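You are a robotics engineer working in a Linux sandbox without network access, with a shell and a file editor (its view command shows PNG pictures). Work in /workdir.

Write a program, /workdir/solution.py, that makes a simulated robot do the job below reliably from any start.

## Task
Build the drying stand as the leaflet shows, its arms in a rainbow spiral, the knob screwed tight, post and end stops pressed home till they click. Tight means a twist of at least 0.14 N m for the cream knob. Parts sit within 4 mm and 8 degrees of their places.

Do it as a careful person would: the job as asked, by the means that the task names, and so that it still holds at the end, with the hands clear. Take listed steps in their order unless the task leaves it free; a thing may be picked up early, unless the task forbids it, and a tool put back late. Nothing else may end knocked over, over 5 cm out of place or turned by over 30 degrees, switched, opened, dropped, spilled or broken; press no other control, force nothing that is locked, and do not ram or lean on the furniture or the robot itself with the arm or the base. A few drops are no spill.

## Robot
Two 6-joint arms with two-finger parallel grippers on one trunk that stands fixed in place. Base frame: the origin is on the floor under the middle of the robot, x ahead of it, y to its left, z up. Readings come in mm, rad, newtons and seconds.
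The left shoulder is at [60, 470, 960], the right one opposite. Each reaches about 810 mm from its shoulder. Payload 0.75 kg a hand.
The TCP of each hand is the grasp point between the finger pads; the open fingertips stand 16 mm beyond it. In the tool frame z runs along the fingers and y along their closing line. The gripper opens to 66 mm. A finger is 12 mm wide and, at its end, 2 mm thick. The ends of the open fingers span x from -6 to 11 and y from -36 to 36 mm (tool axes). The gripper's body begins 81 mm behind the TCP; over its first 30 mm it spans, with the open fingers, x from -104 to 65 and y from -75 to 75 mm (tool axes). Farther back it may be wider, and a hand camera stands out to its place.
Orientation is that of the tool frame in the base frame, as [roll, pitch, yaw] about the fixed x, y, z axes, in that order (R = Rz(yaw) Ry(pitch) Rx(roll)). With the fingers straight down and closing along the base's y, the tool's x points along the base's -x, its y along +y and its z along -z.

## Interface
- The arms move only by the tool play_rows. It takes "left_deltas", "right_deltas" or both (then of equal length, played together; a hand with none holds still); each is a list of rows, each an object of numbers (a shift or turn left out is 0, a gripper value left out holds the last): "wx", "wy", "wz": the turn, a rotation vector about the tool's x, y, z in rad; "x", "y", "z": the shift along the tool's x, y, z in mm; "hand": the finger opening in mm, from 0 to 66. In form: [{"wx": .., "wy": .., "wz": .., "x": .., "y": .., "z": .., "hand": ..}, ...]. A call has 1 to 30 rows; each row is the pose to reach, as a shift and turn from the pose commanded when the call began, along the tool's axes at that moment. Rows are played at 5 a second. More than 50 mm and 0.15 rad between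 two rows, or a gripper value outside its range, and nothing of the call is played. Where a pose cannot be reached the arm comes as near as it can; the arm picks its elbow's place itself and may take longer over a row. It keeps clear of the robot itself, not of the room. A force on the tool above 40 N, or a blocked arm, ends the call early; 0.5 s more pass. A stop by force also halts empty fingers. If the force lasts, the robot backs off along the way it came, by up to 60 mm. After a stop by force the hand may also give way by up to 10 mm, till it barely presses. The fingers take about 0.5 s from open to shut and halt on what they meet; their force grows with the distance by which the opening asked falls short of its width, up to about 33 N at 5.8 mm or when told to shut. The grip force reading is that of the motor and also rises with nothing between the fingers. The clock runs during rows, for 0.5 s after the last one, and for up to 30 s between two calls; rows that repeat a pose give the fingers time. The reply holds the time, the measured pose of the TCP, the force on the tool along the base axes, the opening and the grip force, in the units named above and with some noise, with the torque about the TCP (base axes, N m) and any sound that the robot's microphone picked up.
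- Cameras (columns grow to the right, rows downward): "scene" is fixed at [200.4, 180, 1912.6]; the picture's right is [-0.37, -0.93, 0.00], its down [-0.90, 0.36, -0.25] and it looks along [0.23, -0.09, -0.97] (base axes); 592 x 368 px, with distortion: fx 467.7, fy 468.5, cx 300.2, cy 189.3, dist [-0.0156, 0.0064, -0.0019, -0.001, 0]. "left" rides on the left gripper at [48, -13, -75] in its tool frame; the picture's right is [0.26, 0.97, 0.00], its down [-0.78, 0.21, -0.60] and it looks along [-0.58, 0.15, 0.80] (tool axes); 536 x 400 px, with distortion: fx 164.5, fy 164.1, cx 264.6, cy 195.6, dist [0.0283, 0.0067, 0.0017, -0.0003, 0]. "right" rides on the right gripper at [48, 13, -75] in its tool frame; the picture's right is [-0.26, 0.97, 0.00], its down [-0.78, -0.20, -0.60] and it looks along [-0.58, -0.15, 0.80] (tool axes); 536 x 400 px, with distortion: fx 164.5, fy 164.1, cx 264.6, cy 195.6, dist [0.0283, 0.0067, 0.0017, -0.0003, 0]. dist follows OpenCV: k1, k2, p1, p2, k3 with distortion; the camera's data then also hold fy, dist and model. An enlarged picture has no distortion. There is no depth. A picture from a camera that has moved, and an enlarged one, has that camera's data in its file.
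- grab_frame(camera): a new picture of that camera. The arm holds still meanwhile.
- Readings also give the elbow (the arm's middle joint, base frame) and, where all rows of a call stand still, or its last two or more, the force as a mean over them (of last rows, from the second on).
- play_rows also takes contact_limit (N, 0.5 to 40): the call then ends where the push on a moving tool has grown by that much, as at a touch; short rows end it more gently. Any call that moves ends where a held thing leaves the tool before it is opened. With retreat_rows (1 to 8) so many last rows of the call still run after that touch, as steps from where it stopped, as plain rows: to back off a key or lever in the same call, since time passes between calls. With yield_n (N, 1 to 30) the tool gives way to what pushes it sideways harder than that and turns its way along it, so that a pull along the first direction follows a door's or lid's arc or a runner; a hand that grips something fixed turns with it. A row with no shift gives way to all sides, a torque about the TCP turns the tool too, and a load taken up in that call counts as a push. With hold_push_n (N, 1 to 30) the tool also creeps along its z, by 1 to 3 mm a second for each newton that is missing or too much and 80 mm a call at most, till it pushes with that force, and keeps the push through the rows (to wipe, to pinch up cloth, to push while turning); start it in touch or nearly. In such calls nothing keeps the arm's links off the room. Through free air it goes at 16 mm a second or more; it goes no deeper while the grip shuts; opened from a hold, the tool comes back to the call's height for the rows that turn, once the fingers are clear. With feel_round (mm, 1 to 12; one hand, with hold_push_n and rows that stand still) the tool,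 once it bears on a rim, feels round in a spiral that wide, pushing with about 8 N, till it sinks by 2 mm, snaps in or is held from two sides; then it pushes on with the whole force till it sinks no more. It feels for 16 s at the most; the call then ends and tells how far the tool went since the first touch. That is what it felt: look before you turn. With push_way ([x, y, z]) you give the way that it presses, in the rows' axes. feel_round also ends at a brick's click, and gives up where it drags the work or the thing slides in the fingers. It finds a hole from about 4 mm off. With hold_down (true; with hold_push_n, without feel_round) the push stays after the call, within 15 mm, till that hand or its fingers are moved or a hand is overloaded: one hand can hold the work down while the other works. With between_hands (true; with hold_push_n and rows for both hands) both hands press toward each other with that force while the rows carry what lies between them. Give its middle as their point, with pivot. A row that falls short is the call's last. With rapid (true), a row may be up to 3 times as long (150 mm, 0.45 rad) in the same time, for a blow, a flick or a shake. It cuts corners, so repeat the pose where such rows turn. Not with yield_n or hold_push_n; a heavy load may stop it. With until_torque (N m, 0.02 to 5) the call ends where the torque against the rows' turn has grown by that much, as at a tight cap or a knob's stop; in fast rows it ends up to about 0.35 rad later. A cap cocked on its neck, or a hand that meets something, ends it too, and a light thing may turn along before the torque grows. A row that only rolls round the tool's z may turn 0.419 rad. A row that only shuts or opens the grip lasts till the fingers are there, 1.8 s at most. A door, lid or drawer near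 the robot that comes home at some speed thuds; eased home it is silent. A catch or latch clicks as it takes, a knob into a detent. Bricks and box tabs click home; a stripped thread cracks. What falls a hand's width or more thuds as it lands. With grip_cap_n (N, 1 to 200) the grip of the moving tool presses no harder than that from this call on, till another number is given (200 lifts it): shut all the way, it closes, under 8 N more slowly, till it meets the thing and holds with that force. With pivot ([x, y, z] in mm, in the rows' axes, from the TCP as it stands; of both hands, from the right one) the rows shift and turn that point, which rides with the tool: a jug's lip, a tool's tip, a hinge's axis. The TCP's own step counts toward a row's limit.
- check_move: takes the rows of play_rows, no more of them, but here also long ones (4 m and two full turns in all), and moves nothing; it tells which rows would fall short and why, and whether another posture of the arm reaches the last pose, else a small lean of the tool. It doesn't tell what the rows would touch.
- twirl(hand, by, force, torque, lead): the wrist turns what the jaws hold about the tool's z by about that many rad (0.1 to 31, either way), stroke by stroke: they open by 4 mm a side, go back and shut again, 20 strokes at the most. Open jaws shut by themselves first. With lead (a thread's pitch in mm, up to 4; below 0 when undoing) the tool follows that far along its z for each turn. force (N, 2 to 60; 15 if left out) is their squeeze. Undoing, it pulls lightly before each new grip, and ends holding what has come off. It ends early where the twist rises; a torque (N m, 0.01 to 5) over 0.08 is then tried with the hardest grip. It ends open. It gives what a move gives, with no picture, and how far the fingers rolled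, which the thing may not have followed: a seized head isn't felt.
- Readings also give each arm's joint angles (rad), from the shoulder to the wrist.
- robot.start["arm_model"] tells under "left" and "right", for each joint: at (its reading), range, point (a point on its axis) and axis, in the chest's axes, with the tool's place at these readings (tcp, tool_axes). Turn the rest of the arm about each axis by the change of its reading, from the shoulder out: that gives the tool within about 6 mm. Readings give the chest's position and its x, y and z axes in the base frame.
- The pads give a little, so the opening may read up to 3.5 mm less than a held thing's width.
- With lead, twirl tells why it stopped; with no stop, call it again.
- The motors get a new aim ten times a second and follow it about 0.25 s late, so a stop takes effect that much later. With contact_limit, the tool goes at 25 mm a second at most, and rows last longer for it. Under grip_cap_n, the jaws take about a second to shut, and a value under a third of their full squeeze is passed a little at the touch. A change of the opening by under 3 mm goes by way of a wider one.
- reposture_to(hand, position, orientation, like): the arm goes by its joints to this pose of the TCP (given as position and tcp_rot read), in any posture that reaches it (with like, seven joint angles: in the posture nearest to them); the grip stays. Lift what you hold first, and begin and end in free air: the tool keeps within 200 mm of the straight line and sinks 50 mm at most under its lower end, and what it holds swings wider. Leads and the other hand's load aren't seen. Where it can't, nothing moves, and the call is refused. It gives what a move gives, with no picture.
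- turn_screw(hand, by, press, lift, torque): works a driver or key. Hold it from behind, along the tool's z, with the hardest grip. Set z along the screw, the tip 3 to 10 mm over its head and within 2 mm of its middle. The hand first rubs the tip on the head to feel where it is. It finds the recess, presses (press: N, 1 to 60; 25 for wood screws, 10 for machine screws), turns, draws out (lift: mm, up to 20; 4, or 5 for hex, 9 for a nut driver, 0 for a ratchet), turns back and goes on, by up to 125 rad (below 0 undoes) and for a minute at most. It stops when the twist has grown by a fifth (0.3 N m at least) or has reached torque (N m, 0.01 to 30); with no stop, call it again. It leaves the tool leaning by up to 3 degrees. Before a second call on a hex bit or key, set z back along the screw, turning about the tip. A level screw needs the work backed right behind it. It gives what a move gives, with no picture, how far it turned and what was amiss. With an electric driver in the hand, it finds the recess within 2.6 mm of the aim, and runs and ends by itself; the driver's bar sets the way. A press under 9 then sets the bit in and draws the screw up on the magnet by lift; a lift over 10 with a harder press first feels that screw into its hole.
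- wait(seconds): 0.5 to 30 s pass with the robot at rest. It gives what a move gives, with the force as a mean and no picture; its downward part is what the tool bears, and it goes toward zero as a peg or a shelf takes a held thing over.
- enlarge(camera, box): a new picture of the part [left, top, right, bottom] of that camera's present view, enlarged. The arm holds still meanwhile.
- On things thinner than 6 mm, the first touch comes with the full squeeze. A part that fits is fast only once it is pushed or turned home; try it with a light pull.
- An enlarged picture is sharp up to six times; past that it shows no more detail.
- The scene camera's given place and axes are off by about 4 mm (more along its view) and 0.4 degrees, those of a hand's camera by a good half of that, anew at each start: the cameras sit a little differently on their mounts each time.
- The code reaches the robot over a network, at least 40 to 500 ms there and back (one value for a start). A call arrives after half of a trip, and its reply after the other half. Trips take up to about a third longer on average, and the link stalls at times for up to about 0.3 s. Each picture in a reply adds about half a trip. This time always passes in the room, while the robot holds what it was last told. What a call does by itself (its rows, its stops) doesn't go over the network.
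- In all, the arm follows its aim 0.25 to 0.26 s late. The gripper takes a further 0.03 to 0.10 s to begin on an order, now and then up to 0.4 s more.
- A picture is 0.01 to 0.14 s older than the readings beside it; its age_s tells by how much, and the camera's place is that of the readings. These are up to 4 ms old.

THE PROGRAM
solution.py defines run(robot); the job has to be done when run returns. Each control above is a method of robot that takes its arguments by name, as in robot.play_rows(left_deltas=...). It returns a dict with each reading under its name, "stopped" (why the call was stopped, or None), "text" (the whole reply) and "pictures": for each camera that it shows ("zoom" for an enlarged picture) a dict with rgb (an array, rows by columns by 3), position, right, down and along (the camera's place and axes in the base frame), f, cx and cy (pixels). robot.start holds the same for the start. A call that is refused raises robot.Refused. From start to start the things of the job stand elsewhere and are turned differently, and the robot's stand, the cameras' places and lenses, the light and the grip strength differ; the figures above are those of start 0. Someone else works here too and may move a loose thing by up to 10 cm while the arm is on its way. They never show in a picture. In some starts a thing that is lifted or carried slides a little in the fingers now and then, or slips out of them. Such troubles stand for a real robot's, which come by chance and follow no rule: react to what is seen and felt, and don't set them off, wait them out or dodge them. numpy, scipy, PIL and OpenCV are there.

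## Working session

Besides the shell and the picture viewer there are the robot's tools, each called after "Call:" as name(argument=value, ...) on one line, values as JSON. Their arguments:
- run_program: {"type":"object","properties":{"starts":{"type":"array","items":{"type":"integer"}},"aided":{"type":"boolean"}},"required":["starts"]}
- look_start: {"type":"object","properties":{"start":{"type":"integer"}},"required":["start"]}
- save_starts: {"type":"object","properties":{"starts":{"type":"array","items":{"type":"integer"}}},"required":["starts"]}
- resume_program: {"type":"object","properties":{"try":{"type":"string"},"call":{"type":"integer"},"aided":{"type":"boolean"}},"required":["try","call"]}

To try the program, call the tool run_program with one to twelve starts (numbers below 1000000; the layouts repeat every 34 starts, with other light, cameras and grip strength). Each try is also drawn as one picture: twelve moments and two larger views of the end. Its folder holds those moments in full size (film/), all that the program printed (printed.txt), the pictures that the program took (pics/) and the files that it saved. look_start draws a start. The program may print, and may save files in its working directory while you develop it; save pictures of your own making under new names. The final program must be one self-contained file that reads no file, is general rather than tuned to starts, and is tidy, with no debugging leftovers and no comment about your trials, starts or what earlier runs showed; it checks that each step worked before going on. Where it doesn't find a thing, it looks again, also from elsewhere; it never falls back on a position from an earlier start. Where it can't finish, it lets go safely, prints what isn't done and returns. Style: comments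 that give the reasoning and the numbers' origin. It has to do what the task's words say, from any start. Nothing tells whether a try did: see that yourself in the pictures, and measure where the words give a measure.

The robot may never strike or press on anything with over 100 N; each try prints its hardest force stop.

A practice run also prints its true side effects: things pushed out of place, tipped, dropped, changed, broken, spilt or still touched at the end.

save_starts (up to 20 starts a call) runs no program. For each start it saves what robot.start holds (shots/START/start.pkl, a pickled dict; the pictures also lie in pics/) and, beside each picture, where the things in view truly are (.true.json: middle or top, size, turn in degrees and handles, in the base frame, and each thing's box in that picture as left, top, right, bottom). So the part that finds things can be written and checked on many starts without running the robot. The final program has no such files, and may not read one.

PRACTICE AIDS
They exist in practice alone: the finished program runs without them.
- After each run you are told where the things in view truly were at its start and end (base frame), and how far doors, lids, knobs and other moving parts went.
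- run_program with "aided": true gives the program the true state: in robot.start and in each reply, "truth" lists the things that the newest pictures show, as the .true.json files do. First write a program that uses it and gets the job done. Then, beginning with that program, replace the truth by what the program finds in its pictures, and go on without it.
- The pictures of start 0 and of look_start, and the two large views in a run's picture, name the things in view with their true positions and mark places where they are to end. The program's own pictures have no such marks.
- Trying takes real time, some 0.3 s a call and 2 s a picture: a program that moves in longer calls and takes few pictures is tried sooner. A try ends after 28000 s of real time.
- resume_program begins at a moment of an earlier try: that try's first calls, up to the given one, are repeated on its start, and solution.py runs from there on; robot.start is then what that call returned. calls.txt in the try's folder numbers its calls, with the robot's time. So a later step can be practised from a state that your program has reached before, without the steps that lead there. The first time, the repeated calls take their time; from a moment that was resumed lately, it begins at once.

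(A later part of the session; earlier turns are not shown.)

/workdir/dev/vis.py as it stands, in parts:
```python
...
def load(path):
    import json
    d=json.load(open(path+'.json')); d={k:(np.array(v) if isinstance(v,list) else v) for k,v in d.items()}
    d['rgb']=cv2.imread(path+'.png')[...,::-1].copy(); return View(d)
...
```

```bash
cd /workdir/src; cat i_job.py; cat ../dev/harness.py devlog.py
```

```text
from h_hand import *

# ----------------------------------------------------------------- the job
# Poses of the right hand from which its half of the table is seen from many sides:
# x, y, z in mm, and bearing, tilt and roll in degrees.
LOOKOUTS = [(380, -560, 940, 0, 15, 0), (520, -520, 900, 70, 15, -40), (560, -300, 910, 20, 20, -120),
            (420, -300, 880, -40, 20, -30), (400, -200, 1030, 30, 10, 0), (300, -240, 950, 70, 15, 70),
            (460, -130, 900, -10, 25, 70), (520, -80, 880, 50, 35, 0), (320, -40, 900, 100, 15, 20)]
SITE_DISTANCE = 410  # from the right shoulder: there the hand can come down on all six pegs
# The leaflet's order, and each part's height over the foot's underside.
OVERHANG = 200  # from the post: the stand's arms, and room for the hand beside them
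SOCKET_DEPTH = 24.5
# How far off a part may be and still be led in by the chamfers (mm).
CAPTURE = {"post": 1.5, "dish": 4, "sleeve": 4, "arm": 4, "collar": 1.5, "knob": 1.5, "stop": 1.3}
HOVER = 25  # mm over its entry from which a part is aimed
ARM_PLACES = [shift(z=103 + HUB_HEIGHT * k) @ turn(2, 60 * DEG * k) for k in range(6)]
PLACES = {"foot": FLAT, "post": shift(z=BOSS_HEIGHT - SOCKET_DEPTH), "dish": shift(z=BOSS_HEIGHT), "sleeve": shift(z=43),
          **dict(zip(HUES, ARM_PLACES)), "collar": shift(z=211), "knob": shift(z=220),
          **{stop: arm @ shift(ARM_LENGTH, 0, PAD_HEIGHT) for stop, arm in zip(STOPS, ARM_PLACES)}}
# Where the next part first meets one that others are put on.
SPIKES = {"foot": shift(z=BOSS_HEIGHT), "post": shift(z=POST_LENGTH), "arm": shift(ARM_LENGTH, 0, PEG_TOP)}
SPIKE_SHAPES = {"foot": SHAPES["socket"], "post": SHAPES["stud"], "arm": SHAPES["peg"]}
ALIKE = {"foot": SIXTHS, "post": SIXTHS, "arm": [FLAT]}  # turns that make no difference; others are round


class Job:
    def __init__(self, robot):
        self.robot, self.world = robot, World()
        self.parts, self.site, self.kept_free = self.world.parts, None, []
        self.right, self.left = self.hands = [Hand(robot, side, self.world) for side in ("right", "left")]

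    def survey(self):
        """Both hands sweep the table, the left in reverse order so that they don't meet."""
        shots = []
        for stations in zip(LOOKOUTS, LOOKOUTS[::-1]):
            goals = [hand.rest(hand.solve(hand.own(shift(*s[:3]) @ pointing(*np.multiply(s[3:], DEG)))))
                     for hand, s in zip(self.hands, stations)]
            if not shots:
                for hand, goal in zip(self.hands, goals):
                    hand.reposture(goal)
            count = max(len(between(hand.aim, goal, 0.8)) for hand, goal in zip(self.hands, goals))
            reply = self.robot.play_rows(**{
                hand.side + "_deltas": hand.rows([*np.linspace(hand.aim, goal, count + 1)[1:], goal, goal], 0)
                for hand, goal in zip(self.hands, goals)})
            for hand, goal in zip(self.hands, goals):
                hand.played(reply, goal)
                # The half of the picture that the fingers leave free is also taken enlarged.
                pictures = [hand.snap(box) for box in (None, [28, 0, 284, 191], [252, 0, 508, 191])]
                shots.append((hand, pictures, inv(hand.as_read) @ camera_pose(pictures[0])))
        for hand in self.hands:
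            # The tool's angles are read in steps of 0.1 degrees; a mean gives the camera's mount more finely.
            mounts = np.array([mount for owner, _, mount in shots if owner is hand])
            note("mount", untwist(inv(hand.mount) @ mounts).mean(0) * [1, 1, 1, 1e3, 1e3, 1e3], untwist(inv(hand.mount) @ mounts).std(0) * [1, 1, 1, 1e3, 1e3, 1e3])  # dev
            hand.mount = hand.mount @ twist(untwist(inv(hand.mount) @ mounts).mean(0))
        views = [View(picture, hand) for hand, pictures, _ in shots for picture in pictures]
        note.save("survey", views)  # dev
        self.world.take_stock(self.hands, views)

    def lane(self):
        """The corners of a way for the foot to the bare table right of the mat, and the parts in that way."""
        foot, mat = self.parts["foot"], self.world.mat

        def on_mat(xs, ys):
            return carry(mat, np.reshape([(x, y, 0) for x in xs for y in ys], (-1, 3)))

        sites = on_mat(range(-100, 200, 20), range(-620, -540, 25)) if self.site is None else self.site[None, :3, 3]
        reach = np.linalg.norm(sites[:, :2] - SHOULDER["right"][:2], axis=1)
        sites, reach = sites[abs(reach - SITE_DISTANCE) < 55], reach[abs(reach - SITE_DISTANCE) < 55]
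        here = carry(inv(mat), foot.pose[:3, 3])[0]
        firsts = np.r_[foot.pose[None, :3, 3], on_mat(range(-100, 101, 10), np.arange(-160, here[1], 40))]
        seconds = on_mat(range(-100, 101, 10), [-400]) if here[1] > -380 else foot.pose[None, :3, 3]
        things = [p for p in self.parts.values() if p is not foot and p.state == "loose"]

        def leg(a, b):
            """For each pair of ends: the length, and each thing's distance from the foot's rim."""
            a, b = a[:, None, None], b[None, :, None]
            points = (a + np.linspace(0, 1, 25)[:, None] * (b - a)) * [1, 1, 0] + [0, 0, MAT_TOP + 3]
            gaps = [p.shape.distance(carry(inv(p.pose), points)).min(-1) - 70 for p in things]
            return np.linalg.norm(b - a, axis=-1)[..., 0], np.stack(gaps, -1)

        (one, gap1), (two, gap2), (three, gap3) = leg(foot.pose[None, :3, 3], firsts), leg(firsts, seconds), leg(seconds, sites)
        gaps = np.minimum(np.minimum(gap1[0, :, None], gap2)[:, :, None], gap3)
        crowding = sum(np.maximum(1 - p.shape.distance(carry(inv(p.pose), sites)) / OVERHANG, 0) for p in things)
        fixed = np.array([p.kind in ("cradle", "post") for p in things])
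        trouble = np.where(gaps < np.where(fixed, 8, 12), np.where(fixed, 50, 1), np.maximum(25 - gaps, 0) / 40)
        costs = (trouble.sum(-1) + ((one[0, :, None] + two)[:, :, None] + three) / 500
                 + ((reach - SITE_DISTANCE) / 60) ** 2 / 2 + 2 * crowding)
        i, j, k = np.unravel_index(costs.argmin(), costs.shape)
        self.site = shift(*sites[k, :2], TABLE_TOP)
        return (np.array([foot.pose[:3, 3], firsts[i], seconds[j], sites[k]]),
                [p for p, gap, stays in zip(things, gaps[i, j, k], fixed) if gap < 12 and not stays])

    def base_of(self, part):
        """The part that this one is put on."""
        if part.kind == "stop":
            return self.parts[list(HUES)[STOPS.index(part.name)]]
        return self.parts["foot" if part.kind == "post" else "post"]

    def seats(self, part):
        """The poses that the part may have in the stand, and the height from which it is aimed."""
        base = self.base_of(part)
        foot = base.pose @ inv(PLACES[base.name]) if base.state == "fitted" else self.site
        entry = (foot @ PLACES[base.name] @ SPIKES[base.kind])[2, 3]
        seat = foot @ PLACES[part.name]
        return seat @ np.array(ALIKE.get(part.kind, AROUND)), entry - seat[2, 3] + HOVER

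    def free_spots(self, part):
        """Poses on the mat or right of it in which the part would lie as usual, with room for the fingers."""
        x, y = np.meshgrid(np.arange(-170, 300, 20), np.arange(-690, 200, 20))
        turns = AROUND[::2] if part.kind in ("arm", "post") else [FLAT]
        places = carry(self.world.mat, np.c_[x.ravel(), y.ravel(), 0 * x.ravel()])
        places = places[np.linalg.norm(places[:, :2] - SHOULDER["right"][:2], axis=1) < 720]
        spots = shift(*places[:, :2].T, self.world.floor(*places[:, :2].T))
        spots = (spots[:, None] @ turns @ RESTS[part.kind][0][0]).reshape(-1, 4, 4)
        points = carry(spots, part.shape.edges[::len(part.shape.edges) // 40, :3])
        things = [*self.world.others(part), (SHAPES["behind"], self.world.mat), *self.kept_free]
        gap = np.min([shape.distance(carry(inv(pose), points)) for shape, pose in things], axis=(0, 2))
        inside, (x, y, _) = self.world.inside_mat(points[..., 0], points[..., 1]), carry(inv(self.world.mat), points).T
        on_table = (inside.max(1) < -8) & (y.max(0) < -430) & (y.min(0) > -715) & (x.min(0) > -165)
        keep = (gap > 14) & ((inside.min(1) > 3) | on_table)
        from_site = np.linalg.norm(points[keep, :, :2] - self.site[:2, 3], axis=2).mean(1)
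        return spots[keep], np.maximum(1 - (gap[keep] - 14) / 25, 0) / 2 + np.maximum(1 - from_site / OVERHANG, 0) * 3

    def relay(self, part, goals, rise):
        """A hand and a spot to which it can bring the part, such that the right hand can go on from there."""
        spots, costs = self.free_spots(part)
        costs = costs + self.right.ease(part, spots, goals, rise)
        best = None
        for hand in self.hands:
            reach = np.linalg.norm(spots[:, :2, 3] - SHOULDER[hand.side][:2], axis=1)
            first = np.argsort(costs + (np.maximum(reach - 520, 0) / 80) ** 2)[:40]
            turns = [FLAT] if part.kind in ("arm", "post") else AROUND[::2]
            tried, weights = (spots[first, None] @ turns).reshape(-1, 4, 4), np.repeat(costs[first], len(turns))
            for _ in range(5):
                plan = hand.plan(part, tried, LIFT, cost=weights, seating=False)
                if not plan or best and plan[0] > best[1][0]:
                    break
                if self.right.plan(part, goals, rise, start=plan[2]):
                    best = hand, plan, tried, weights
                    break
                weights[np.linalg.norm(tried[:, :3, 3] - plan[2][:3, 3], axis=1) < 10] = np.inf
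        return best

    def fetch(self, part):
        """Get the part into the right hand, held so that it can be brought to its seat."""
        goals, rise = self.seats(part)
        if self.right.load is part and self.right.plan(part, goals, rise):
            return
        for _ in range(3):
            self.ready(part)
            plan = self.right.plan(part, goals, rise)
            relay = None if plan and plan[0] < 4 else self.relay(part, goals, rise)
            note("fetch", part.name, plan and plan[0], relay and (relay[0].side, round(relay[1][0], 1)))  # dev
            if plan and (not relay or plan[0] < relay[1][0] + 2):
                self.call(self.right)
                return self.right.take(part, plan[1])
            if not relay:
                break
            self.shift_part(part, *relay)
        raise Trouble(f"the {part.name} is out of reach")

    def shift_part(self, part, hand, plan, spots, costs):
        self.call(hand)
        hand.take(part, plan[1])
        hand.put(spots, costs)

    def set_aside(self, part):
        relay = self.relay(part, *self.seats(part))
        if not relay:
            raise Trouble(f"no place is free for the {part.name}")
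        self.shift_part(part, *relay)

    def clear_site(self):
        """Move the parts away that the growing stand would bar the hand from."""
        stand = []
        for part in map(self.parts.get, list(PLACES)[1:]):
            goals, rise = self.seats(part)
            if part.state == "loose" and np.linalg.norm(part.middle[:2] - self.site[:2, 3]) < OVERHANG + 60:
                plan = self.right.plan(part, goals, rise, more=stand)
                if not plan or plan[0] > 3:
                    self.set_aside(part)
            stand += [(part.shape, goals[0])] * (part.kind == "arm" or part.kind == "post")

    def call(self, hand):
        """Let this hand have the table to itself."""
        for other in self.hands:
            if other is not hand and np.abs(other.q - other.solve(other.own(PARKED))).max() > 0.1:
                other.park()

    def slide_foot(self, corners):
        """One leg of the foot's way, as long as one grip allows; by the right hand if it can."""
        foot = self.parts["foot"]
        way = next((c - corners[0] for c in corners[1:] if np.hypot(*(c - corners[0])[:2]) > 25), corners[-1] - corners[0])
        length = np.hypot(*way[:2]) + 1e-6
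        for limit, hand, share in itertools.product((2.5, 6), self.hands, (1, 0.7, 0.45, 0.25)):
            place = corners[0] + way * min(1, 300 / length) * share
            place[2] = self.world.floor(*place[:2])
            turns = np.arange(-60, 61, 15) * DEG
            goals = shift(*place) @ turn(2, heading(foot.pose) + turns)
            plan = hand.plan(foot, goals, 0, cost=(turns / (70 * DEG)) ** 2)
            if plan and plan[0] < limit:
                note("slide", hand.side, plan[0], corners[0], place)  # dev
                self.call(hand)
                hand.grab(foot, plan[1])
                hand.drag(plan[2])
                hand.let_go("loose")
                foot.pose = shift(*foot.pose[:2, 3], self.world.floor(*foot.pose[:2, 3])) @ turn(2, heading(foot.pose))
                hand.look_at(foot, [], 4)
                return hand.read_socket(foot)
        raise Trouble("the foot is out of reach")

    def place_foot(self):
        """The foot is too heavy to carry and stands too far off to build on it, so it is slid."""
        foot = self.parts["foot"]
        for _ in range(20):
            self.ready(*(p for p in self.parts.values() if p.pose is not None or p is foot))
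            corners, in_lane = self.lane()
            note("lane", corners[:, :2], [p.name for p in in_lane])  # dev
            lane = Shape().block(95, 50, corners[-1, :2])
            for a, b in itertools.pairwise(corners[:, :2]):
                lane.block(80, 50, a, b)
            self.kept_free = [(lane, shift(z=TABLE_TOP))]
            off = inv(self.site) @ foot.pose
            if in_lane:
                self.set_aside(in_lane[0])
            elif np.hypot(*off[:2, 3]) > 25:
                self.slide_foot(corners)
            else:
                self.site, foot.state = foot.pose, "fitted"
                self.kept_free = [(Shape().block(OVERHANG, 50), foot.pose)]
                return self.clear_site()

        raise Trouble("the foot doesn't get to its place")

    def ready(self, *parts):
        """Empty both hands, and find these parts if they are lost."""
        for hand in self.hands:
            if hand.load:
                hand.put(*self.spots_for(hand, hand.load))
        for part in parts:
            if part.state == "lost":
                self.look_for(part)

    def spots_for(self, hand, part):
        spots, costs = self.free_spots(part)
        first = np.argsort(costs + np.linalg.norm(spots[:, :2, 3] - hand.tool()[:2, 3], axis=1) / 200)[:150]
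        turns = [FLAT] if part.kind in ("arm", "post") else AROUND[::2]
        return (spots[first, None] @ turns).reshape(-1, 4, 4), np.repeat(costs[first], len(turns))

    def look_for(self, part):
        """Look for a part round where it was last seen, and then all over the table."""
        if part.pose is not None:
            place = np.r_[part.middle[:2], MAT_TOP]
            hand = self.left if place[1] > 60 else self.right
            self.call(hand)
            views, kinds = [], [part.kind]
            if part.kind == "post":  # it may have gone along with its cradle
                self.parts["cradle"].state, kinds = "lost", ["cradle", "post"]
            for distance in (220, 330):
                views += hand.look_round(place, distance)
                note.save("search", views)  # dev
                self.world.search(views, kinds, [place[:2] - distance, place[:2] + distance])
                if part.state != "lost":
                    return
        raise Trouble(f"the {part.name} is nowhere to be seen")

    def persist(self, step, *arguments):
        for tries in range(6):
            try:
                return step(*arguments)
            except (Trouble, self.robot.Refused) as why:
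                note("TROUBLE", why)  # dev
                last = why
        raise Trouble(last)

    def aim(self, part):
        """Bring the held part over its seat, looking at both. Returns the seat and the entry's height.

        The readings are off by 2 mm up here, differently in each posture. So the spike is measured
        anew, in two pictures from the posture in which the part will be put on."""
        hand, base = self.right, self.base_of(part)
        goals, rise = self.seats(part)
        plan = hand.plan(part, goals, rise)
        if not plan:
            raise Trouble(f"the {part.name} can't be brought to its seat as it is held")
        seat, entry, spike = plan[2], rise - HOVER, base.pose @ SPIKES[base.kind]
        others, views, motion = self.world.others(base, around=spike[:3, 3]), [], np.eye(4)
        for q in self.lookouts(seat @ shift(z=entry) @ inv(hand.grip), spike):
            hand.travel(q)
            hand.check_hold()
            views.append(hand.picture(ball((motion @ spike)[:3, 3], 14 if views else 24)))
            views[-1].screens.append((part.shape, hand.grip))
            if len(views) == 1:
                motion, share, last = refine(views, [(base.shape, base.pose)], spike, [4, 4, 1, 0.003, 0.003, 0.03],
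                                             [3, 3, 0.5, 0, 0, 0.01], others)
            else:
                motion, share, last = refine(views, [(SPIKE_SHAPES[base.kind], motion @ base.pose)], spike,
                                             [3, 3, 3, 1e-4, 1e-4, 0.02 if part.kind == "post" else 1e-4],
                                             [1, 1, 1, 0, 0, 0], others, 8) , 0, 0
                motion, share, last = motion[0] @ first, *motion[1:]
            first = motion
            note("  base", share, last, (motion @ spike - spike)[:3, 3], untwist(motion)[3:] / DEG)  # dev
            note.picture(views[-1], [(base.shape, motion @ base.pose)], "base")  # dev
        return shift(*(motion @ spike - spike)[:3, 3]) @ seat, entry

    def lookouts(self, tool, spike):
        """Readings for two pictures of the spike, a little above this tool pose; the nearer comes last."""
        hand, chosen = self.right, []
        offsets = np.array([(aside * np.cos(a), aside * np.sin(a), up) for up in range(12, 70, 7) for aside in (0, 12, 25, 40, 55, 80)
                            for a in np.arange(0, 360, 30 if aside else 360) * DEG])
        costs = 1.5 * np.hypot(*offsets[:, :2].T) + offsets[:, 2]
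        rim = carry(spike @ AROUND[::3], [7, 0, 0])[:, 0]
        for _ in range(2):
            for offset in offsets[np.argsort(costs)]:
                pose = shift(*offset) @ tool
                q = hand.solve(pose)
                if (np.isfinite(q).all() and hand.sees(pose, rim)
                        and hand.room(q, hand.opening, self.world.others(), hand.outline())[0] > 3):
                    break
            else:
                raise Trouble("the seat can't be seen")
            note("  lookout", offset)  # dev
            chosen.insert(0, q)
            # The other picture is to be taken some 40 mm across the line of sight from this one.
            sight = (pose @ hand.lens() - spike)[:3, 3]
            across = np.linalg.norm(np.cross(offsets - offset, sight), axis=1) / np.linalg.norm(sight)
            costs = costs + 6 * np.maximum(40 - across, 0)
        return chosen

    def miss(self, seat):
        """How far the held part's origin is from the seat's."""
        return (self.right.tool() @ self.right.grip - seat)[:3, 3]

    def enter(self, part, seat, entry):
        """Thread the part in: down in small steps as long as it is in line, else back into line."""
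        hand, mouth = self.right, self.right.grip[:3, 3]
        slack = CAPTURE[part.kind] / 2
        if np.hypot(*self.miss(seat)[:2]) > 4:
            hand.glide(seat @ shift(z=entry + 14) @ inv(hand.grip))
        hand.glide(seat @ shift(z=entry + 3.5) @ inv(hand.grip), 5)
        for _ in range(25):
            miss = self.miss(seat @ shift(z=entry))
            note("   enter", miss, hand.overreach(mouth), hand.force)  # dev
            if miss[2] < -3.5:
                return
            if hand.overreach(mouth)[2] < -4:
                break
            down = 2.5 if np.hypot(*miss[:2]) < slack or miss[2] < -1.5 else np.clip(miss[2] - 2, 0, 2)
            hand.nudge(-np.r_[np.clip(miss[:2], -3, 3), down], mouth)
        raise Trouble(f"the {part.name} doesn't go in")

    def lower(self, part, seat):
        """Slide the part down to its seat, going along with what guides it."""
        hand, mouth = self.right, self.right.grip[:3, 3]
        for way in (12, 14, 30, 40, 40, 40, 40):
            miss = self.miss(seat)
            goal = max(miss[2] - way, -3)
            hand.glide(shift(*miss[:2] / 2, goal) @ seat @ inv(hand.grip), 5, free=False, contact_limit=18)
            note("   lower", self.miss(seat), hand.overreach(mouth), hand.force)  # dev
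            if goal == -3 or self.miss(seat)[2] > goal + 8:
                break
        if self.miss(seat)[2] > 3.5:
            raise Trouble(f"the {part.name} sticks on its way down")

    def press(self, part, seat):
        hand, mouth = self.right, self.right.grip[:3, 3]
        for _ in range(8):
            note("   press", self.miss(seat), hand.overreach(mouth), hand.force, hand.clicks)  # dev
            if hand.clicks:
                return
            hand.nudge([0, 0, -3], mouth)

    def mount(self, part):
        hand = self.right
        self.fetch(part)
        note.checkpoint(self, part.name + " held")  # dev
        seat, entry = self.aim(part)
        hand.clicks = 0
        self.enter(part, seat, entry)
        self.lower(part, seat)
        if part.kind in ("post", "stop"):
            self.press(part, seat)
        hand.play([hand.rest(hand.q)])
        hand.let_go("fitted")
        part.pose = seat
        hand.look_at(part, [])
        note("  seated", untwist(inv(seat) @ part.pose) / [1, 1, 1, DEG, DEG, DEG])  # dev
import os,sys,pickle,glob,time,traceback,re
os.environ.setdefault('OMP_NUM_THREADS','1')
import devlog
from devlog import note
from i_job import *
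from tools import draw
class Spy:
    def __init__(s,r): s.r=r; s.start=r.start; s.Refused=r.Refused; s.last=r.start; s.truth=None; s.full=False
    def __getattr__(s,n):
        f=getattr(s.r,n)
        def g(**k):
            devlog.CALLS[0]+=1
            try: rep=f(**k)
            except s.r.Refused as e: note('REFUSED',n,e); raise
            if 'clock' in rep: s.last=rep
            if rep.get('truth'): s.truth=rep['truth']
            t=rep.get('text','')
            extra=[l for l in t.split('\n') if re.search('sound|heard|click|thud|crack|microphone',l,re.I)]
            if s.full: note('TEXT',t)
            elif rep.get('stopped') or extra: note('REPLY',n,rep.get('stopped'),extra)
            return rep
        return g
def attach(job,r):
    job.robot=r
    for h in job.hands: h.robot=r
def checkpoint(job,label):
    r=job.robot; rep=r.wait(seconds=.5); attach(job,None)
    key=np.r_[rep['clock'],rep['right_position'],rep['left_position']]
    name=f"/workdir/dev/ck/{os.path.basename(os.getcwd())}_{devlog.CALLS[0]}"
    np.save(name+'.npy',key); pickle.dump((job,devlog.CALLS[0]),open(name+'.pkl','wb')); attach(job,r)
    note('CHECKPOINT',label,'clock',rep['clock'],'real',round(time.time()-T0[0]))
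T0=[0]
def picture(view,items,label):
    os.makedirs('ov',exist_ok=True)
    cv2.imwrite(f'ov/{devlog.CALLS[0]:04d}.jpg',draw(view,items,mask=False,text=f'{devlog.CALLS[0]} {label}'),[cv2.IMWRITE_JPEG_QUALITY,92])
    pickle.dump((view.arm.side,view.arm.errors,view.arm.mount,{k:v for k,v in view.__dict__.items() if k in('size','focal','centre','distortion','q')},view.arm.opening,cv2.imencode('.png',view.rgb)[1],[([k for k,v in SHAPES.items() if v is s][0],p) for s,p in items]),open(f'ov/{devlog.CALLS[0]:04d}.pkl','wb'))
def save(label,views):
    pickle.dump([(v.arm.side,v.arm.errors,v.arm.mount,{k:x for k,x in v.__dict__.items() if k in('size','focal','centre','distortion','q')},v.arm.opening,cv2.imencode('.png',v.rgb)[1],[]) for v in views],open(f'{label}_{devlog.CALLS[0]}.pkl','wb'))
def run(robot):
    T0[0]=time.time(); devlog.OUT[0]=open('log.txt','w'); devlog.CALLS[0]=0
    note.picture,note.save,note.checkpoint=picture,save,checkpoint
    r=Spy(robot)
    try:
        if robot.start['clock']>0:
            s=robot.start; key=np.r_[s['clock'],s['right_position'],s['left_position']]
            f=min(glob.glob('/workdir/dev/ck/*.npy'),key=lambda f:np.abs(np.load(f)-key).sum())
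            job,devlog.CALLS[0]=pickle.load(open(f[:-3]+'pkl','rb')); attach(job,r); note('RESUMED',f,np.abs(np.load(f)-key).sum())
        else: job=Job(r)
        import script; script.script(job)
    except BaseException as e:
        note(traceback.format_exc()); print('EXC',repr(e)[:200])
    note('END real',round(time.time()-T0[0]),'clock',r.last['clock'])
import numpy as np,time,sys
OUT=[sys.stdout]; CALLS=[0]
def fmt(a):
    if isinstance(a,(float,np.floating)): return f'{a:.2f}'
    if isinstance(a,np.ndarray): return '['+' '.join(f'{v:.1f}' for v in a.ravel())+']'
    return str(a)
def note(*a):
    print(f'{CALLS[0]:4d}',*map(fmt,a),file=OUT[0],flush=True)
note.picture=lambda *a:None
note.save=lambda *a:None
note.checkpoint=lambda *a:None
```

```bash
cd /workdir/runs; ls 039_start0; cat 039_start0/printed.txt; tail -5 039_start0/calls.txt | cut -c1-200; echo; for r in 036 037 038; do echo == $r; grep -v -E "move|settle|enter|lookout|hold " ${r}_start0/log.txt | cut -c1-150 | tail -42; done
```

```text
calls.txt
film
film.png
log.txt
ov
pics
printed.txt
solution.py
709 1065.9 s play_rows
710 1066.0 s enlarge
711 1067.1 s wait
712 1068.2 s wait
713 1069.3 s wait

== 036
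 216 open q6 0.2798 lag6 1.3 M [0.0 -5.5 3.0] F [-0.9 -0.4 1.4] open 36.00 0.10 tool [467.9 -510.0 924.5]
 217 CHECKPOINT round post clock 300.40 real 45
 219 shut q6 0.2807 lag6 0.4 M [7.0 -3.0 3.0] F [-0.7 -0.3 2.4] open 15.10 33.10 tool [467.7 -509.4 924.3]
 221   turn q6 0.2807 lag6 6.4 M [10.0 -6.5 2.0] F [-0.9 -0.3 2.7] open 15.10 32.80 tool [467.7 -509.4 924.2]
 223   turn q6 0.2817 lag6 11.4 M [-15.0 -6.5 12.0] F [0.7 -0.9 2.5] open 15.10 32.90 tool [467.7 -509.4 924.2]
 225   turn q6 0.2945 lag6 4.6 M [10.0 -13.5 19.0] F [-0.1 -0.3 1.7] open 15.10 32.90 tool [467.6 -509.3 924.3]
 227   turn q6 0.2945 lag6 10.6 M [12.5 -14.0 16.5] F [-0.0 -0.4 1.7] open 15.10 32.80 tool [467.6 -509.3 924.3]
 229   turn q6 0.3011 lag6 10.0 M [-2.0 3.5 24.5] F [3.1 -1.5 3.7] open 15.10 33.40 tool [467.6 -509.3 924.3]
 231   turn q6 0.3010 lag6 16.1 M [-4.0 5.5 22.5] F [3.1 -1.4 3.4] open 15.10 33.40 tool [467.5 -509.3 924.3]
 233   turn q6 0.3092 lag6 13.9 M [-2.5 4.5 25.0] F [3.2 -1.6 3.8] open 15.10 33.00 tool [467.5 -509.2 924.3]
 235   turn q6 0.3244 lag6 4.6 M [13.0 -15.5 15.0] F [-0.1 -0.7 -0.1] open 15.10 33.20 tool [467.3 -509.1 924.3]
 237   turn q6 0.3263 lag6 8.8 M [0.0 12.0 15.5] F [3.5 -1.5 4.3] open 15.10 32.90 tool [467.5 -509.2 924.2]
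 239   turn q6 0.3342 lag6 6.9 M [-3.5 -7.0 22.0] F [4.2 -1.8 3.3] open 15.10 32.80 tool [467.4 -509.1 924.3]
 241   turn q6 0.3341 lag6 12.9 M [-3.5 4.0 19.0] F [2.9 -1.2 3.6] open 15.10 32.70 tool [467.3 -509.1 924.3]
 243   turn q6 0.3431 lag6 10.0 M [-5.5 -12.0 21.0] F [0.1 -1.1 1.3] open 15.10 33.00 tool [467.3 -509.1 924.3]
 245   turn q6 0.3430 lag6 16.0 M [-2.5 -3.0 19.0] F [3.2 -1.5 2.1] open 15.10 32.50 tool [467.2 -509.1 924.3]
 247   turn q6 0.3606 lag6 4.5 M [11.0 -13.0 14.5] F [1.7 -0.9 0.3] open 15.10 33.10 tool [467.3 -508.9 924.4]
 249   turn q6 0.3606 lag6 10.5 M [-12.5 -6.5 12.0] F [1.3 -0.4 0.5] open 15.10 33.10 tool [467.3 -508.9 924.4]
 251   turn q6 0.3678 lag6 9.3 M [-5.5 -1.0 20.5] F [3.7 -1.2 2.0] open 15.10 33.90 tool [467.3 -508.9 924.4]
 253   turn q6 0.3662 lag6 16.9 M [-5.0 2.0 19.0] F [3.8 -1.2 2.0] open 15.10 33.00 tool [467.3 -508.9 924.4]
 255   turn q6 0.3823 lag6 6.7 M [8.5 -15.5 9.0] F [-0.6 -0.4 -0.3] open 15.10 33.20 tool [467.2 -508.8 924.4]
 257   turn q6 0.3864 lag6 8.6 M [-1.0 14.0 11.5] F [3.2 -1.3 6.1] open 15.10 32.70 tool [467.5 -508.9 924.3]
 259   turn q6 0.3916 lag6 9.5 M [-6.0 -2.5 14.5] F [2.8 -1.1 4.0] open 15.10 33.40 tool [467.3 -508.8 924.3]
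 261   turn q6 0.3926 lag6 14.5 M [-11.5 2.0 11.5] F [2.3 -0.8 3.5] open 15.10 33.40 tool [467.3 -508.8 924.4]
 263   turn q6 0.3982 lag6 14.9 M [-6.0 -11.5 18.0] F [0.8 -0.6 1.4] open 15.10 32.60 tool [467.2 -508.8 924.4]
 265   turn q6 0.4167 lag6 2.4 M [4.0 -13.5 -4.0] F [0.1 0.0 1.2] open 14.80 33.10 tool [467.1 -508.7 924.4]
 267   turn q6 0.4187 lag6 6.4 M [4.0 -12.0 -7.5] F [0.2 -0.4 1.3] open 14.80 33.10 tool [467.1 -508.7 924.4]
 269   turn q6 0.4304 lag6 0.7 M [4.5 -16.5 -4.0] F [-0.3 -0.1 1.4] open 14.80 33.30 tool [467.1 -508.6 924.4]
 271 back q6 0.4225 lag6 -6.5 M [-9.0 9.0 -27.5] F [3.2 -0.4 6.2] open 14.80 32.80 tool [467.3 -508.6 924.3]
 272 lift q6 0.4205 lag6 -4.4 M [1.0 7.0 -16.0] F [6.6 -1.4 -1.6] open 14.80 33.30 tool [467.0 -508.5 924.5]
 273 lift q6 0.4205 lag6 -4.4 M [1.0 -12.0 -17.0] F [3.4 -0.6 -5.7] open 14.80 33.20 tool [467.0 -508.5 924.5]
 274 REPLY play_rows None ['heard: pop']
 274 lift q6 0.4205 lag6 -4.4 M [5.0 -7.0 -17.0] F [7.7 -1.1 -7.1] open 14.80 33.20 tool [466.9 -508.5 924.5]
 275 REPLY play_rows None ['heard: snap']
 275 lift q6 0.4200 lag6 -3.9 M [-2.0 12.0 -19.0] F [6.3 -0.8 -5.9] open 14.00 33.00 tool [466.0 -507.9 924.4]
 276 lift q6 0.4202 lag6 -4.1 M [-5.0 -10.0 -21.0] F [4.6 -1.3 -8.9] open 14.00 32.80 tool [465.9 -507.8 924.5]
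 277 lift q6 0.4189 lag6 -2.8 M [12.0 15.0 -18.0] F [8.4 -0.9 -9.9] open 14.00 33.30 tool [465.7 -507.8 924.5]
 278 REPLY play_rows None ['heard: pop']
 278 lift q6 0.4189 lag6 -2.9 M [5.0 -2.0 -16.0] F [9.1 0.1 -11.1] open 14.00 32.70 tool [465.7 -507.8 924.6]
 279 REPLY play_rows None ['heard: snap']
 279 push q6 0.4215 lag6 -5.4 M [16.0 -22.0 -18.0] F [-5.4 1.2 -2.5] open 14.00 32.60 tool [466.0 -507.8 924.5]
 281 END real 101 clock 362.10
== 037
 266 fit 0.83 [-1.4 -0.8 5.5]
 272 shut q6 -2.6992 lag6 -1.0 M [-15.0 -1.0 4.0] F [-3.1 1.0 -0.1] open 31.30 8.70 tool [467.4 -510.1 975.5]
 273 turn q6 2.6963 lag6 3.5 M [7.0 6.0 8.0] F [2.3 -0.8 0.7] open 31.30 8.60 tool [467.5 -511.2 974.9]
 276 fit 0.82 [-1.6 -0.7 4.4]
 284 shut q6 -2.6943 lag6 -2.0 M [11.0 1.0 -2.0] F [-1.9 0.8 0.2] open 31.00 8.60 tool [465.6 -509.6 973.0]
 285 turn q6 2.6952 lag6 8.5 M [3.0 -4.0 8.0] F [2.0 -0.7 0.2] open 29.50 7.40 tool [467.9 -510.7 972.4]
 288 fit 0.81 [-1.5 -1.0 3.5]
 292 shut q6 -2.6961 lag6 -0.3 M [6.0 8.0 -5.0] F [0.8 -0.1 -1.1] open 29.90 9.10 tool [467.8 -510.6 974.0]
 293 REPLY play_rows None ['heard: pop']
 293 turn q6 2.6962 lag6 7.4 M [3.0 -3.0 6.0] F [3.0 -0.8 -0.3] open 29.90 9.40 tool [467.6 -510.5 974.1]
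 296 fit 0.74 [-1.6 0.6 3.5]
 303 shut q6 -2.6978 lag6 -0.8 M [13.0 2.0 0.0] F [1.9 0.1 1.9] open 31.00 9.20 tool [466.6 -509.6 972.4]
 304 turn q6 2.6975 lag6 3.9 M [2.0 -3.0 9.0] F [-1.1 -0.1 0.2] open 31.00 9.00 tool [465.0 -508.9 971.4]
 307 fit 0.77 [-1.5 -0.5 2.2]
 311 shut q6 -2.6946 lag6 -2.8 M [-2.0 5.0 2.0] F [-3.2 0.7 -0.3] open 31.30 8.90 tool [467.2 -511.3 972.9]
 312 turn q6 2.7024 lag6 0.2 M [18.0 4.0 9.0] F [-1.2 1.0 0.0] open 31.30 9.00 tool [468.7 -511.3 971.9]
 315 fit 0.77 [-2.3 -0.1 1.2]
 323 CHECKPOINT bare 6 clock 465.60 real 219
 324 shut q6 -2.7002 lag6 -0.5 M [1.0 -9.0 0.0] F [1.2 -0.2 -0.8] open 31.30 8.90 tool [463.9 -509.8 969.4]
 325 REPLY play_rows stopped in row 10 (right hand): the torque grew by the amount asked; the commanded pose is now the measured one []
 325 turn q6 0.7821 lag6 0.0 M [0.0 14.0 -5.0] F [2.4 0.1 -0.4] open 29.50 8.00 tool [464.3 -507.5 970.1]
 325 t_gripper_force: 8.0
right_joint angles: [-0.113, 0.215, 0.0, 1.59, 0.059, 1.374, 0.782]
right_elbow: [181.1, -483.8, 1239.9]
right joints allow a turn about the tool's z of: [2.269, -3.84]
chest position: [0.1, -0.0, 959.8]
chest axes: [[1.0, 0.0, 0.0], [0.0, 1.0, 0.0], [0.0, 0.0, 1.0]]
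stopped in row 10 (right hand): the torque grew by the amount asked; the commanded pose is now the measured one
 326 CHECKPOINT stopped clock 473.20 real 230
 327 fit 0.78 [-0.9 -2.4 0.7]
 329   turn q6 0.7843 lag6 12.9 M [-2.5 9.0 6.5] F [1.2 -0.2 -0.1] open 29.50 9.20 tool [464.2 -507.4 970.0]
 331   turn q6 0.7981 lag6 14.0 M [1.0 8.5 7.5] F [1.6 -0.0 0.4] open 29.50 9.10 tool [463.9 -507.7 970.0]
 333   turn q6 0.8167 lag6 10.4 M [14.0 -5.0 6.0] F [-1.1 0.5 -0.0] open 29.50 9.70 tool [463.7 -507.8 970.1]
 335   turn q6 0.8234 lag6 18.7 M [0.0 6.5 5.5] F [-0.8 0.2 -0.0] open 29.50 9.60 tool [464.1 -507.9 970.1]
 337   turn q6 0.8399 lag6 17.2 M [-1.5 -10.5 8.5] F [-4.8 0.8 0.0] open 29.50 9.20 tool [463.4 -507.2 970.2]
 339   turn q6 0.8611 lag6 11.0 M [15.0 -5.5 5.0] F [-1.7 0.5 -0.0] open 29.50 9.30 tool [463.7 -507.5 970.4]
 341   turn q6 0.8719 lag6 15.2 M [-3.0 10.0 5.0] F [1.4 -0.4 -0.0] open 29.50 9.20 tool [464.1 -507.5 970.4]
 343   turn q6 0.8914 lag6 10.7 M [9.0 -11.5 11.0] F [-3.2 0.5 0.3] open 29.50 9.70 tool [463.8 -507.4 970.4]
 345   turn q6 0.8997 lag6 17.4 M [-6.0 10.0 10.5] F [2.2 -0.2 0.9] open 29.50 9.50 tool [464.6 -507.4 970.2]
 347   turn q6 0.9170 lag6 15.1 M [5.5 -12.0 8.5] F [-0.0 0.2 0.1] open 29.20 9.10 tool [464.3 -507.3 970.2]
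 349 fit 0.75 [-1.4 -2.4 0.3]
 349 END real 260 clock 493.30
== 038
 241   turn q6 0.8601 lag6 16.6 M [-7.0 11.0 31.5] F [1.1 -1.0 6.6] open 13.30 33.20 tool [468.0 -508.5 922.9]
 243   turn q6 0.8765 lag6 8.2 M [10.5 -0.5 34.5] F [0.3 -0.5 5.5] open 13.30 33.00 tool [468.0 -508.5 922.9]
 245   turn q6 0.8768 lag6 15.9 M [-9.5 -24.5 26.0] F [-2.3 -0.3 2.5] open 13.30 33.30 tool [467.8 -508.4 923.0]
 246 REPLY play_rows None ['heard: pop']
 247 REPLY wait None ['heard: snap']
 247   turn q6 0.8995 lag6 1.2 M [5.5 1.5 9.5] F [1.1 -0.2 6.1] open 13.30 33.10 tool [468.0 -508.5 922.9]
 250 open q6 0.8990 lag6 4.0 M [-3.0 5.5 2.5] F [1.7 -0.6 -0.1] open 30.20 0.10 tool [466.7 -507.6 922.5]
 252 shut q6 0.8987 lag6 4.3 M [4.0 0.5 5.0] F [2.0 -0.6 0.1] open 13.30 33.30 tool [466.9 -507.3 922.5]
 253 push q6 0.9001 lag6 2.8 M [18.0 4.0 14.0] F [0.5 -0.5 2.2] open 13.30 32.70 tool [467.1 -507.3 922.5]
 254 push q6 0.9001 lag6 2.8 M [13.0 -11.0 11.0] F [-2.9 -0.4 3.5] open 13.30 33.30 tool [467.2 -507.3 922.4]
 255 push q6 0.9002 lag6 2.8 M [12.0 10.0 10.0] F [-2.0 -0.2 5.6] open 13.30 32.70 tool [467.3 -507.3 922.4]
 256 push q6 0.8995 lag6 3.4 M [6.0 -31.0 7.0] F [-6.0 0.3 6.5] open 13.30 33.20 tool [467.4 -507.4 922.3]
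 257 push q6 0.8996 lag6 3.4 M [12.0 2.0 11.0] F [-5.2 0.1 8.4] open 13.30 32.80 tool [467.5 -507.4 922.3]
 258 push q6 0.8993 lag6 3.6 M [11.0 -7.0 10.0] F [-7.2 -0.3 12.5] open 13.30 33.30 tool [467.6 -507.4 922.2]
 259 lift q6 0.9004 lag6 2.5 M [3.0 -18.0 7.0] F [-7.6 -0.4 10.6] open 13.30 33.20 tool [467.6 -507.5 922.2]
 260 lift q6 0.8991 lag6 3.9 M [0.0 -27.0 5.0] F [-6.0 1.0 6.9] open 13.30 33.60 tool [467.5 -507.5 922.2]
 261 lift q6 0.8991 lag6 3.8 M [-9.0 -9.0 2.0] F [-2.3 0.1 7.7] open 13.30 32.70 tool [467.6 -507.5 922.3]
 262 lift q6 0.8987 lag6 4.3 M [-11.0 -23.0 3.0] F [-3.3 -0.1 5.6] open 13.30 33.20 tool [467.4 -507.4 922.3]
 263 lift q6 0.9000 lag6 3.0 M [1.0 12.0 6.0] F [2.7 -1.1 6.7] open 13.30 32.90 tool [467.5 -507.4 922.3]
 264 lift q6 0.9000 lag6 3.0 M [2.0 -8.0 8.0] F [-0.2 -1.2 4.2] open 13.30 33.20 tool [467.5 -507.4 922.3]
 265 lift q6 0.8995 lag6 3.4 M [6.0 15.0 10.0] F [2.7 -1.5 4.9] open 13.30 32.80 tool [467.4 -507.4 922.3]
 266 lift q6 0.8984 lag6 4.5 M [4.0 1.0 9.0] F [4.8 -1.4 3.5] open 13.30 32.60 tool [467.2 -507.3 922.4]
 267 lift q6 0.8984 lag6 4.5 M [3.0 1.0 11.0] F [3.2 -1.2 0.1] open 13.30 32.90 tool [467.2 -507.3 922.4]
 268 lift q6 0.8984 lag6 4.6 M [4.0 -26.0 7.0] F [2.7 -1.3 -2.5] open 13.30 33.10 tool [467.1 -507.3 922.4]
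 269 lift q6 0.8986 lag6 4.4 M [8.0 0.0 8.0] F [6.7 -1.3 -3.2] open 13.30 32.70 tool [467.0 -507.2 922.5]
 270 lift q6 0.8986 lag6 4.4 M [11.0 -12.0 7.0] F [6.9 -1.0 -5.0] open 13.30 32.80 tool [466.9 -507.2 922.5]
 271 lift q6 0.8986 lag6 4.4 M [7.0 -25.0 7.0] F [6.3 -1.4 -7.0] open 13.30 33.00 tool [466.9 -507.2 922.6]
 272 lift q6 0.8995 lag6 3.5 M [-1.0 -5.0 4.0] F [5.5 -1.7 -9.2] open 13.30 33.60 tool [466.8 -507.2 922.6]
 273 push q6 0.8995 lag6 3.5 M [15.0 -9.0 4.0] F [7.3 -1.7 -6.5] open 13.30 33.50 tool [466.8 -507.2 922.6]
 274 push q6 0.8984 lag6 4.6 M [13.0 9.0 7.0] F [5.3 -1.3 -4.5] open 13.30 32.90 tool [466.7 -507.2 922.6]
 275 push q6 0.8984 lag6 4.6 M [7.0 -7.0 5.0] F [2.7 -1.5 -4.9] open 13.30 33.00 tool [466.7 -507.2 922.6]
 276 push q6 0.8995 lag6 3.5 M [-4.0 -33.0 8.0] F [-0.7 -0.5 0.0] open 13.30 33.00 tool [466.8 -507.2 922.6]
 277 push q6 0.8995 lag6 3.5 M [6.0 7.0 9.0] F [1.1 -0.9 0.1] open 13.30 33.20 tool [466.8 -507.2 922.5]
 278 push q6 0.8995 lag6 3.4 M [-3.0 -34.0 7.0] F [-3.0 -0.5 -0.6] open 13.30 33.10 tool [466.9 -507.2 922.5]
 279 push q6 0.8996 lag6 3.4 M [0.0 -6.0 13.0] F [-3.6 -0.1 2.8] open 13.30 33.00 tool [467.1 -507.2 922.4]
 280 push q6 0.8984 lag6 4.6 M [5.0 -30.0 6.0] F [-4.8 -0.8 4.1] open 13.30 33.60 tool [467.2 -507.3 922.3]
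 281 push q6 0.8984 lag6 4.5 M [10.0 -4.0 12.0] F [-5.5 -0.9 7.9] open 13.30 32.60 tool [467.3 -507.3 922.3]
 282 push q6 0.8985 lag6 4.5 M [13.0 10.0 12.0] F [-3.3 -0.3 11.1] open 13.30 32.70 tool [467.4 -507.3 922.2]
 283 push q6 0.8983 lag6 4.6 M [8.0 -10.0 14.0] F [-8.7 0.3 13.9] open 13.30 33.00 tool [467.6 -507.4 922.1]
 284 push q6 0.8996 lag6 3.3 M [-1.0 -15.0 8.0] F [-8.9 -0.6 14.3] open 13.30 32.50 tool [467.7 -507.5 922.0]
 285 push q6 0.8997 lag6 3.3 M [4.0 1.0 11.0] F [-9.1 -0.3 17.0] open 13.30 33.20 tool [467.8 -507.5 922.0]
 287 END real 82 clock 371.00
```

```bash
cd /workdir; f=$(ls shots/0/pics/*scene*.true.json | head -1); python3 -c "
import json,sys
d=json.load(open('$f')); print(type(d)); 
x=d if isinstance(d,list) else d.get('things',d)
print(json.dumps(x)[:900])"; for r in 032 033 034 035; do echo == $r; grep -v -E "move|settle|enter|lookout|hold " runs/${r}_start0/log.txt | cut -c1-130 | tail -16; done
```

```text
<class 'dict'>
[{"name": "cream stand foot", "centre": [545.0, 40.0, 756.0], "size": [140.0, 140.0, 40.0], "yaw": -90.0, "tilt": 0, "foot_top_z": [736.0, 776.0], "box": [276, 138, 329, 190]}, {"name": "white drip dish", "centre": [549.0, 419.0, 745.0], "size": [114.0, 114.0, 18.0], "yaw": 91.0, "tilt": 0, "foot_top_z": [736.0, 754.0], "box": [140, 190, 186, 235]}, {"name": "white sleeve", "centre": [566.0, 222.0, 766.0], "size": [26.0, 26.0, 60.0], "yaw": -96.0, "tilt": 0, "foot_top_z": [736.0, 796.0], "box": [226, 170, 239, 186]}, {"name": "red stand arm", "centre": [445.0, -230.0, 747.0], "size": [138.0, 32.0, 22.0], "yaw": -90.0, "tilt": 0, "foot_top_z": [736.0, 758.0], "box": [386, 151, 436, 175]}, {"name": "orange stand arm", "centre": [371.0, 400.0, 747.0], "size": [138.0, 32.0, 22.0], "yaw": 90.0, "tilt": 0, "foot_top_z": [736.0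, 758.0], "box": [165, 262, 220, 289]}, {"name": "yellow stand arm",
== 032
 680 CHECKPOINT near clock 1038.90 real 116
 681 shut q6 -2.69 lag [2.4 6.2 -2.9 -0.7 -2.0 0.1] M 0.11 F [-4.4 0.2 -0.1] open 29.90 tool [465.9 -511.5 967.3]
 682 push q6 -2.69 lag [1.9 12.1 -1.7 -0.7 -1.8 0.3] M 0.13 F [-4.7 0.7 1.4] open 29.90 tool [466.0 -511.6 967.2]
 683 push q6 -2.69 lag [0.6 16.9 -1.1 0.7 -1.5 0.4] M 0.07 F [-4.2 0.5 3.5] open 29.90 tool [466.1 -511.6 967.2]
 684 push q6 -2.69 lag [0.4 21.1 -0.1 0.7 -1.4 0.3] M 0.08 F [-3.7 0.4 6.2] open 29.90 tool [466.3 -511.6 967.1]
 685 push q6 -2.70 lag [0.2 22.7 4.3 0.8 -7.0 2.1] M 0.13 F [-7.7 0.1 7.8] open 29.90 tool [466.4 -511.6 967.0]
 686 push q6 -2.70 lag [0.3 27.1 3.4 0.9 -7.0 4.2] M 0.15 F [-6.1 0.1 10.9] open 29.90 tool [466.5 -511.7 967.0]
 687 REPLY play_rows None ['heard: pop']
 687   turn q6 -2.57 lag [-1.2 24.6 7.0 1.0 -3.6 27.9] M 0.56 F [-5.7 -0.1 9.6] open 29.50 tool [468.2 -511.3 966.9]
 688    truth [('cream stan', [467.0, -510.0, 750.0], -83.0, 0), ('orange sta', [420.0, -484.0, 862.0], 151.0, 0)]
 689   turn q6 -2.42 lag [-0.2 23.3 8.6 4.6 -5.2 26.4] M 0.60 F [-4.9 -0.8 9.2] open 30.60 tool [468.2 -512.4 966.8]
 690    truth [('cream stan', [467.0, -510.0, 750.0], -83.0, 0), ('orange sta', [420.0, -483.0, 861.0], 150.0, 0)]
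 691   turn q6 -2.26 lag [5.2 21.8 10.3 6.1 -3.1 20.7] M 0.52 F [-2.0 -2.5 11.1] open 30.20 tool [468.8 -514.9 966.6]
 692    truth [('cream stan', [467.0, -510.0, 750.0], -83.0, 0), ('orange sta', [420.0, -483.0, 861.0], 150.0, 0)]
 695    truth [('cream stan', [467.0, -510.0, 750.0], -83.0, 0), ('orange sta', [420.0, -483.0, 862.0], 150.0, 0)]
 695 END real 177 clock 1051.20
== 033
 682 shut q6 -2.6932 lag6 0.9 M [22.0 -29.0 16.0] F [-4.8 0.5 -0.2] open 29.90 tool [466.0 -511.4 967.3]
 683   turn q6 -2.6951 lag6 7.8 M [29.0 -37.0 13.0] F [-5.0 1.2 0.3] open 29.90 tool [466.1 -511.4 967.3]
 684   turn q6 -2.6954 lag6 13.1 M [34.0 -44.0 32.0] F [-6.9 -0.4 0.1] open 29.90 tool [466.1 -511.3 967.3]
 685   turn q6 -2.6954 lag6 18.1 M [36.0 -38.0 26.0] F [-5.9 0.2 0.1] open 29.90 tool [466.1 -511.3 967.3]
 686 REPLY play_rows None ['heard: pop']
 686   turn q6 -2.6789 lag6 6.6 M [9.0 4.0 8.0] F [-1.1 0.5 0.1] open 29.50 tool [467.1 -511.9 967.3]
 687    truth [('cream stan', [467.0, -510.0, 750.0], -83.0, 0), ('orange sta', [417.0, -489.0, 862.0], 157.0, 0)]
 688 back q6 -2.7100 lag6 -2.3 M [-5.0 -12.0 -9.0] F [-3.8 0.4 -0.8] open 29.50 tool [466.6 -511.6 967.2]
 689 push q6 -2.7116 lag6 -0.6 M [7.0 -28.0 3.0] F [-3.8 1.1 2.0] open 29.50 tool [467.5 -511.7 967.1]
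 690 push q6 -2.7116 lag6 -0.7 M [6.0 -4.0 3.0] F [-1.7 1.0 3.2] open 29.50 tool [467.6 -511.7 967.1]
 691 push q6 -2.7113 lag6 -1.0 M [-5.0 -7.0 -1.0] F [-4.6 0.1 6.6] open 29.50 tool [468.4 -512.0 967.2]
 692 push q6 -2.7111 lag6 -1.2 M [-3.0 12.0 -1.0] F [-3.7 0.6 8.9] open 29.50 tool [468.8 -512.0 967.1]
 693 push q6 -2.7118 lag6 -0.5 M [-14.0 4.0 1.0] F [-4.7 -0.2 9.6] open 29.50 tool [469.9 -512.0 967.0]
 694 push q6 -2.7117 lag6 -0.6 M [-10.0 3.0 0.0] F [-4.5 0.4 10.0] open 29.50 tool [470.1 -512.0 966.9]
 697    truth [('cream stan', [467.0, -510.0, 750.0], -83.0, 0), ('orange sta', [417.0, -489.0, 862.0], 157.0, 0)]
 697 END real 57 clock 1053.20
== 034
                   ~~~~~~~~~~~~~^^^^^
  File "/workdir/dev/script.py", line 25, in script
    roll(R,.13,.13,0); st(R,'  turn'); look()
                                       ~~~~^^
  File "/workdir/dev/script.py", line 11, in look
    note('fit',a,untwist(inv(seat)@part.pose)[:3]); note.picture(v,[(part.shape,part.pose)],'knob')
                 ~~~~~~~^^^^^^^^^^^^^^^^^^^^^
  File "/workdir/src/a_geometry.py", line 61, in untwist
    return np.concatenate([pose[..., :3, 3], Rotation.from_matrix(pose[..., :3, :3]).as_rotvec()], -1)
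                                             ~~~~~~~~~~~~~~~~~~~~^^^^^^^^^^^^^^^^^^^
  File "scipy/spatial/transform/_rotation.pyx", line 1143, in scipy.spatial.transform._rotation.Rotation.from_matrix
ValueError: Non-positive determinant (left-handed or null coordinate frame) in rotation matrix 0: [[ 1.06e+44  2.64e+44 -2.51e+42]
 [ 2.53e+44  6.29e+44 -5.98e+42]
 [ 5.74e+42  1.42e+43 -1.36e+41]].

 740 END real 348 clock 1073.60
== 035
 713 lift q6 -2.6959 lag6 3.6 Mz [-2.0] M [0.0 -15.0 -2.0] F [1.9 0.2 -2.9] open 30.20 14.50 tool [466.9 -511.9 967.5]
 714 lift q6 -2.6969 lag6 4.6 Mz [-3.0] M [5.0 9.0 -3.0] F [3.3 -0.3 -1.5] open 30.20 14.50 tool [466.9 -512.2 968.8]
 715 lift q6 -2.6953 lag6 3.0 Mz [1.0] M [8.0 11.0 1.0] F [5.4 -0.2 -1.1] open 30.20 14.40 tool [467.0 -512.3 969.0]
 716 lift q6 -2.6954 lag6 3.1 Mz [-1.0] M [4.0 -19.0 -1.0] F [1.8 -1.0 -3.8] open 30.20 14.10 tool [466.8 -512.3 969.2]
 717 lift q6 -2.6960 lag6 3.7 Mz [-4.0] M [-6.0 17.0 -4.0] F [7.0 -0.9 -4.0] open 29.90 13.90 tool [467.0 -512.2 972.5]
 719 push q6 -2.6949 lag6 2.6 Mz [0.0] M [5.0 2.0 0.0] F [-0.5 -0.9 -1.8] open 29.90 14.10 tool [467.0 -512.5 971.4]
 720 push q6 -2.6953 lag6 3.0 Mz [1.0] M [9.0 -24.0 1.0] F [-4.2 0.2 -2.1] open 29.90 14.50 tool [467.2 -512.3 968.7]
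 721 push q6 -2.6947 lag6 2.4 Mz [0.0] M [10.0 8.0 0.0] F [-2.0 0.7 2.8] open 29.90 13.90 tool [467.5 -512.3 968.5]
 722 push q6 -2.6955 lag6 3.2 Mz [1.0] M [1.0 4.0 1.0] F [-3.4 0.8 3.1] open 29.90 14.30 tool [467.6 -512.4 967.9]
 723 push q6 -2.6953 lag6 3.0 Mz [-3.0] M [-2.0 -19.0 -3.0] F [-4.1 0.4 3.8] open 29.90 13.90 tool [467.6 -512.3 967.2]
 724 push q6 -2.6953 lag6 3.0 Mz [-1.0] M [0.0 3.0 -1.0] F [-3.1 1.0 6.5] open 29.90 14.10 tool [467.7 -512.3 967.2]
 725 push q6 -2.6954 lag6 3.1 Mz [-2.0] M [-4.0 0.0 -2.0] F [-4.8 0.7 7.2] open 29.90 13.50 tool [468.1 -512.4 967.1]
 726 push q6 -2.6951 lag6 2.8 Mz [-1.0] M [-8.0 0.0 -1.0] F [-3.1 1.0 10.1] open 29.90 13.60 tool [469.7 -512.3 967.0]
 727 push q6 -2.6953 lag6 3.0 Mz [-1.0] M [-10.0 4.0 -1.0] F [-3.2 1.1 12.1] open 29.90 13.60 tool [470.2 -512.3 966.9]
 728 push q6 -2.6956 lag6 3.3 Mz [3.0] M [-9.0 5.0 3.0] F [-3.8 -0.2 14.0] open 29.90 13.30 tool [471.5 -512.5 966.4]
 730 END real 203 clock 1090.60
```

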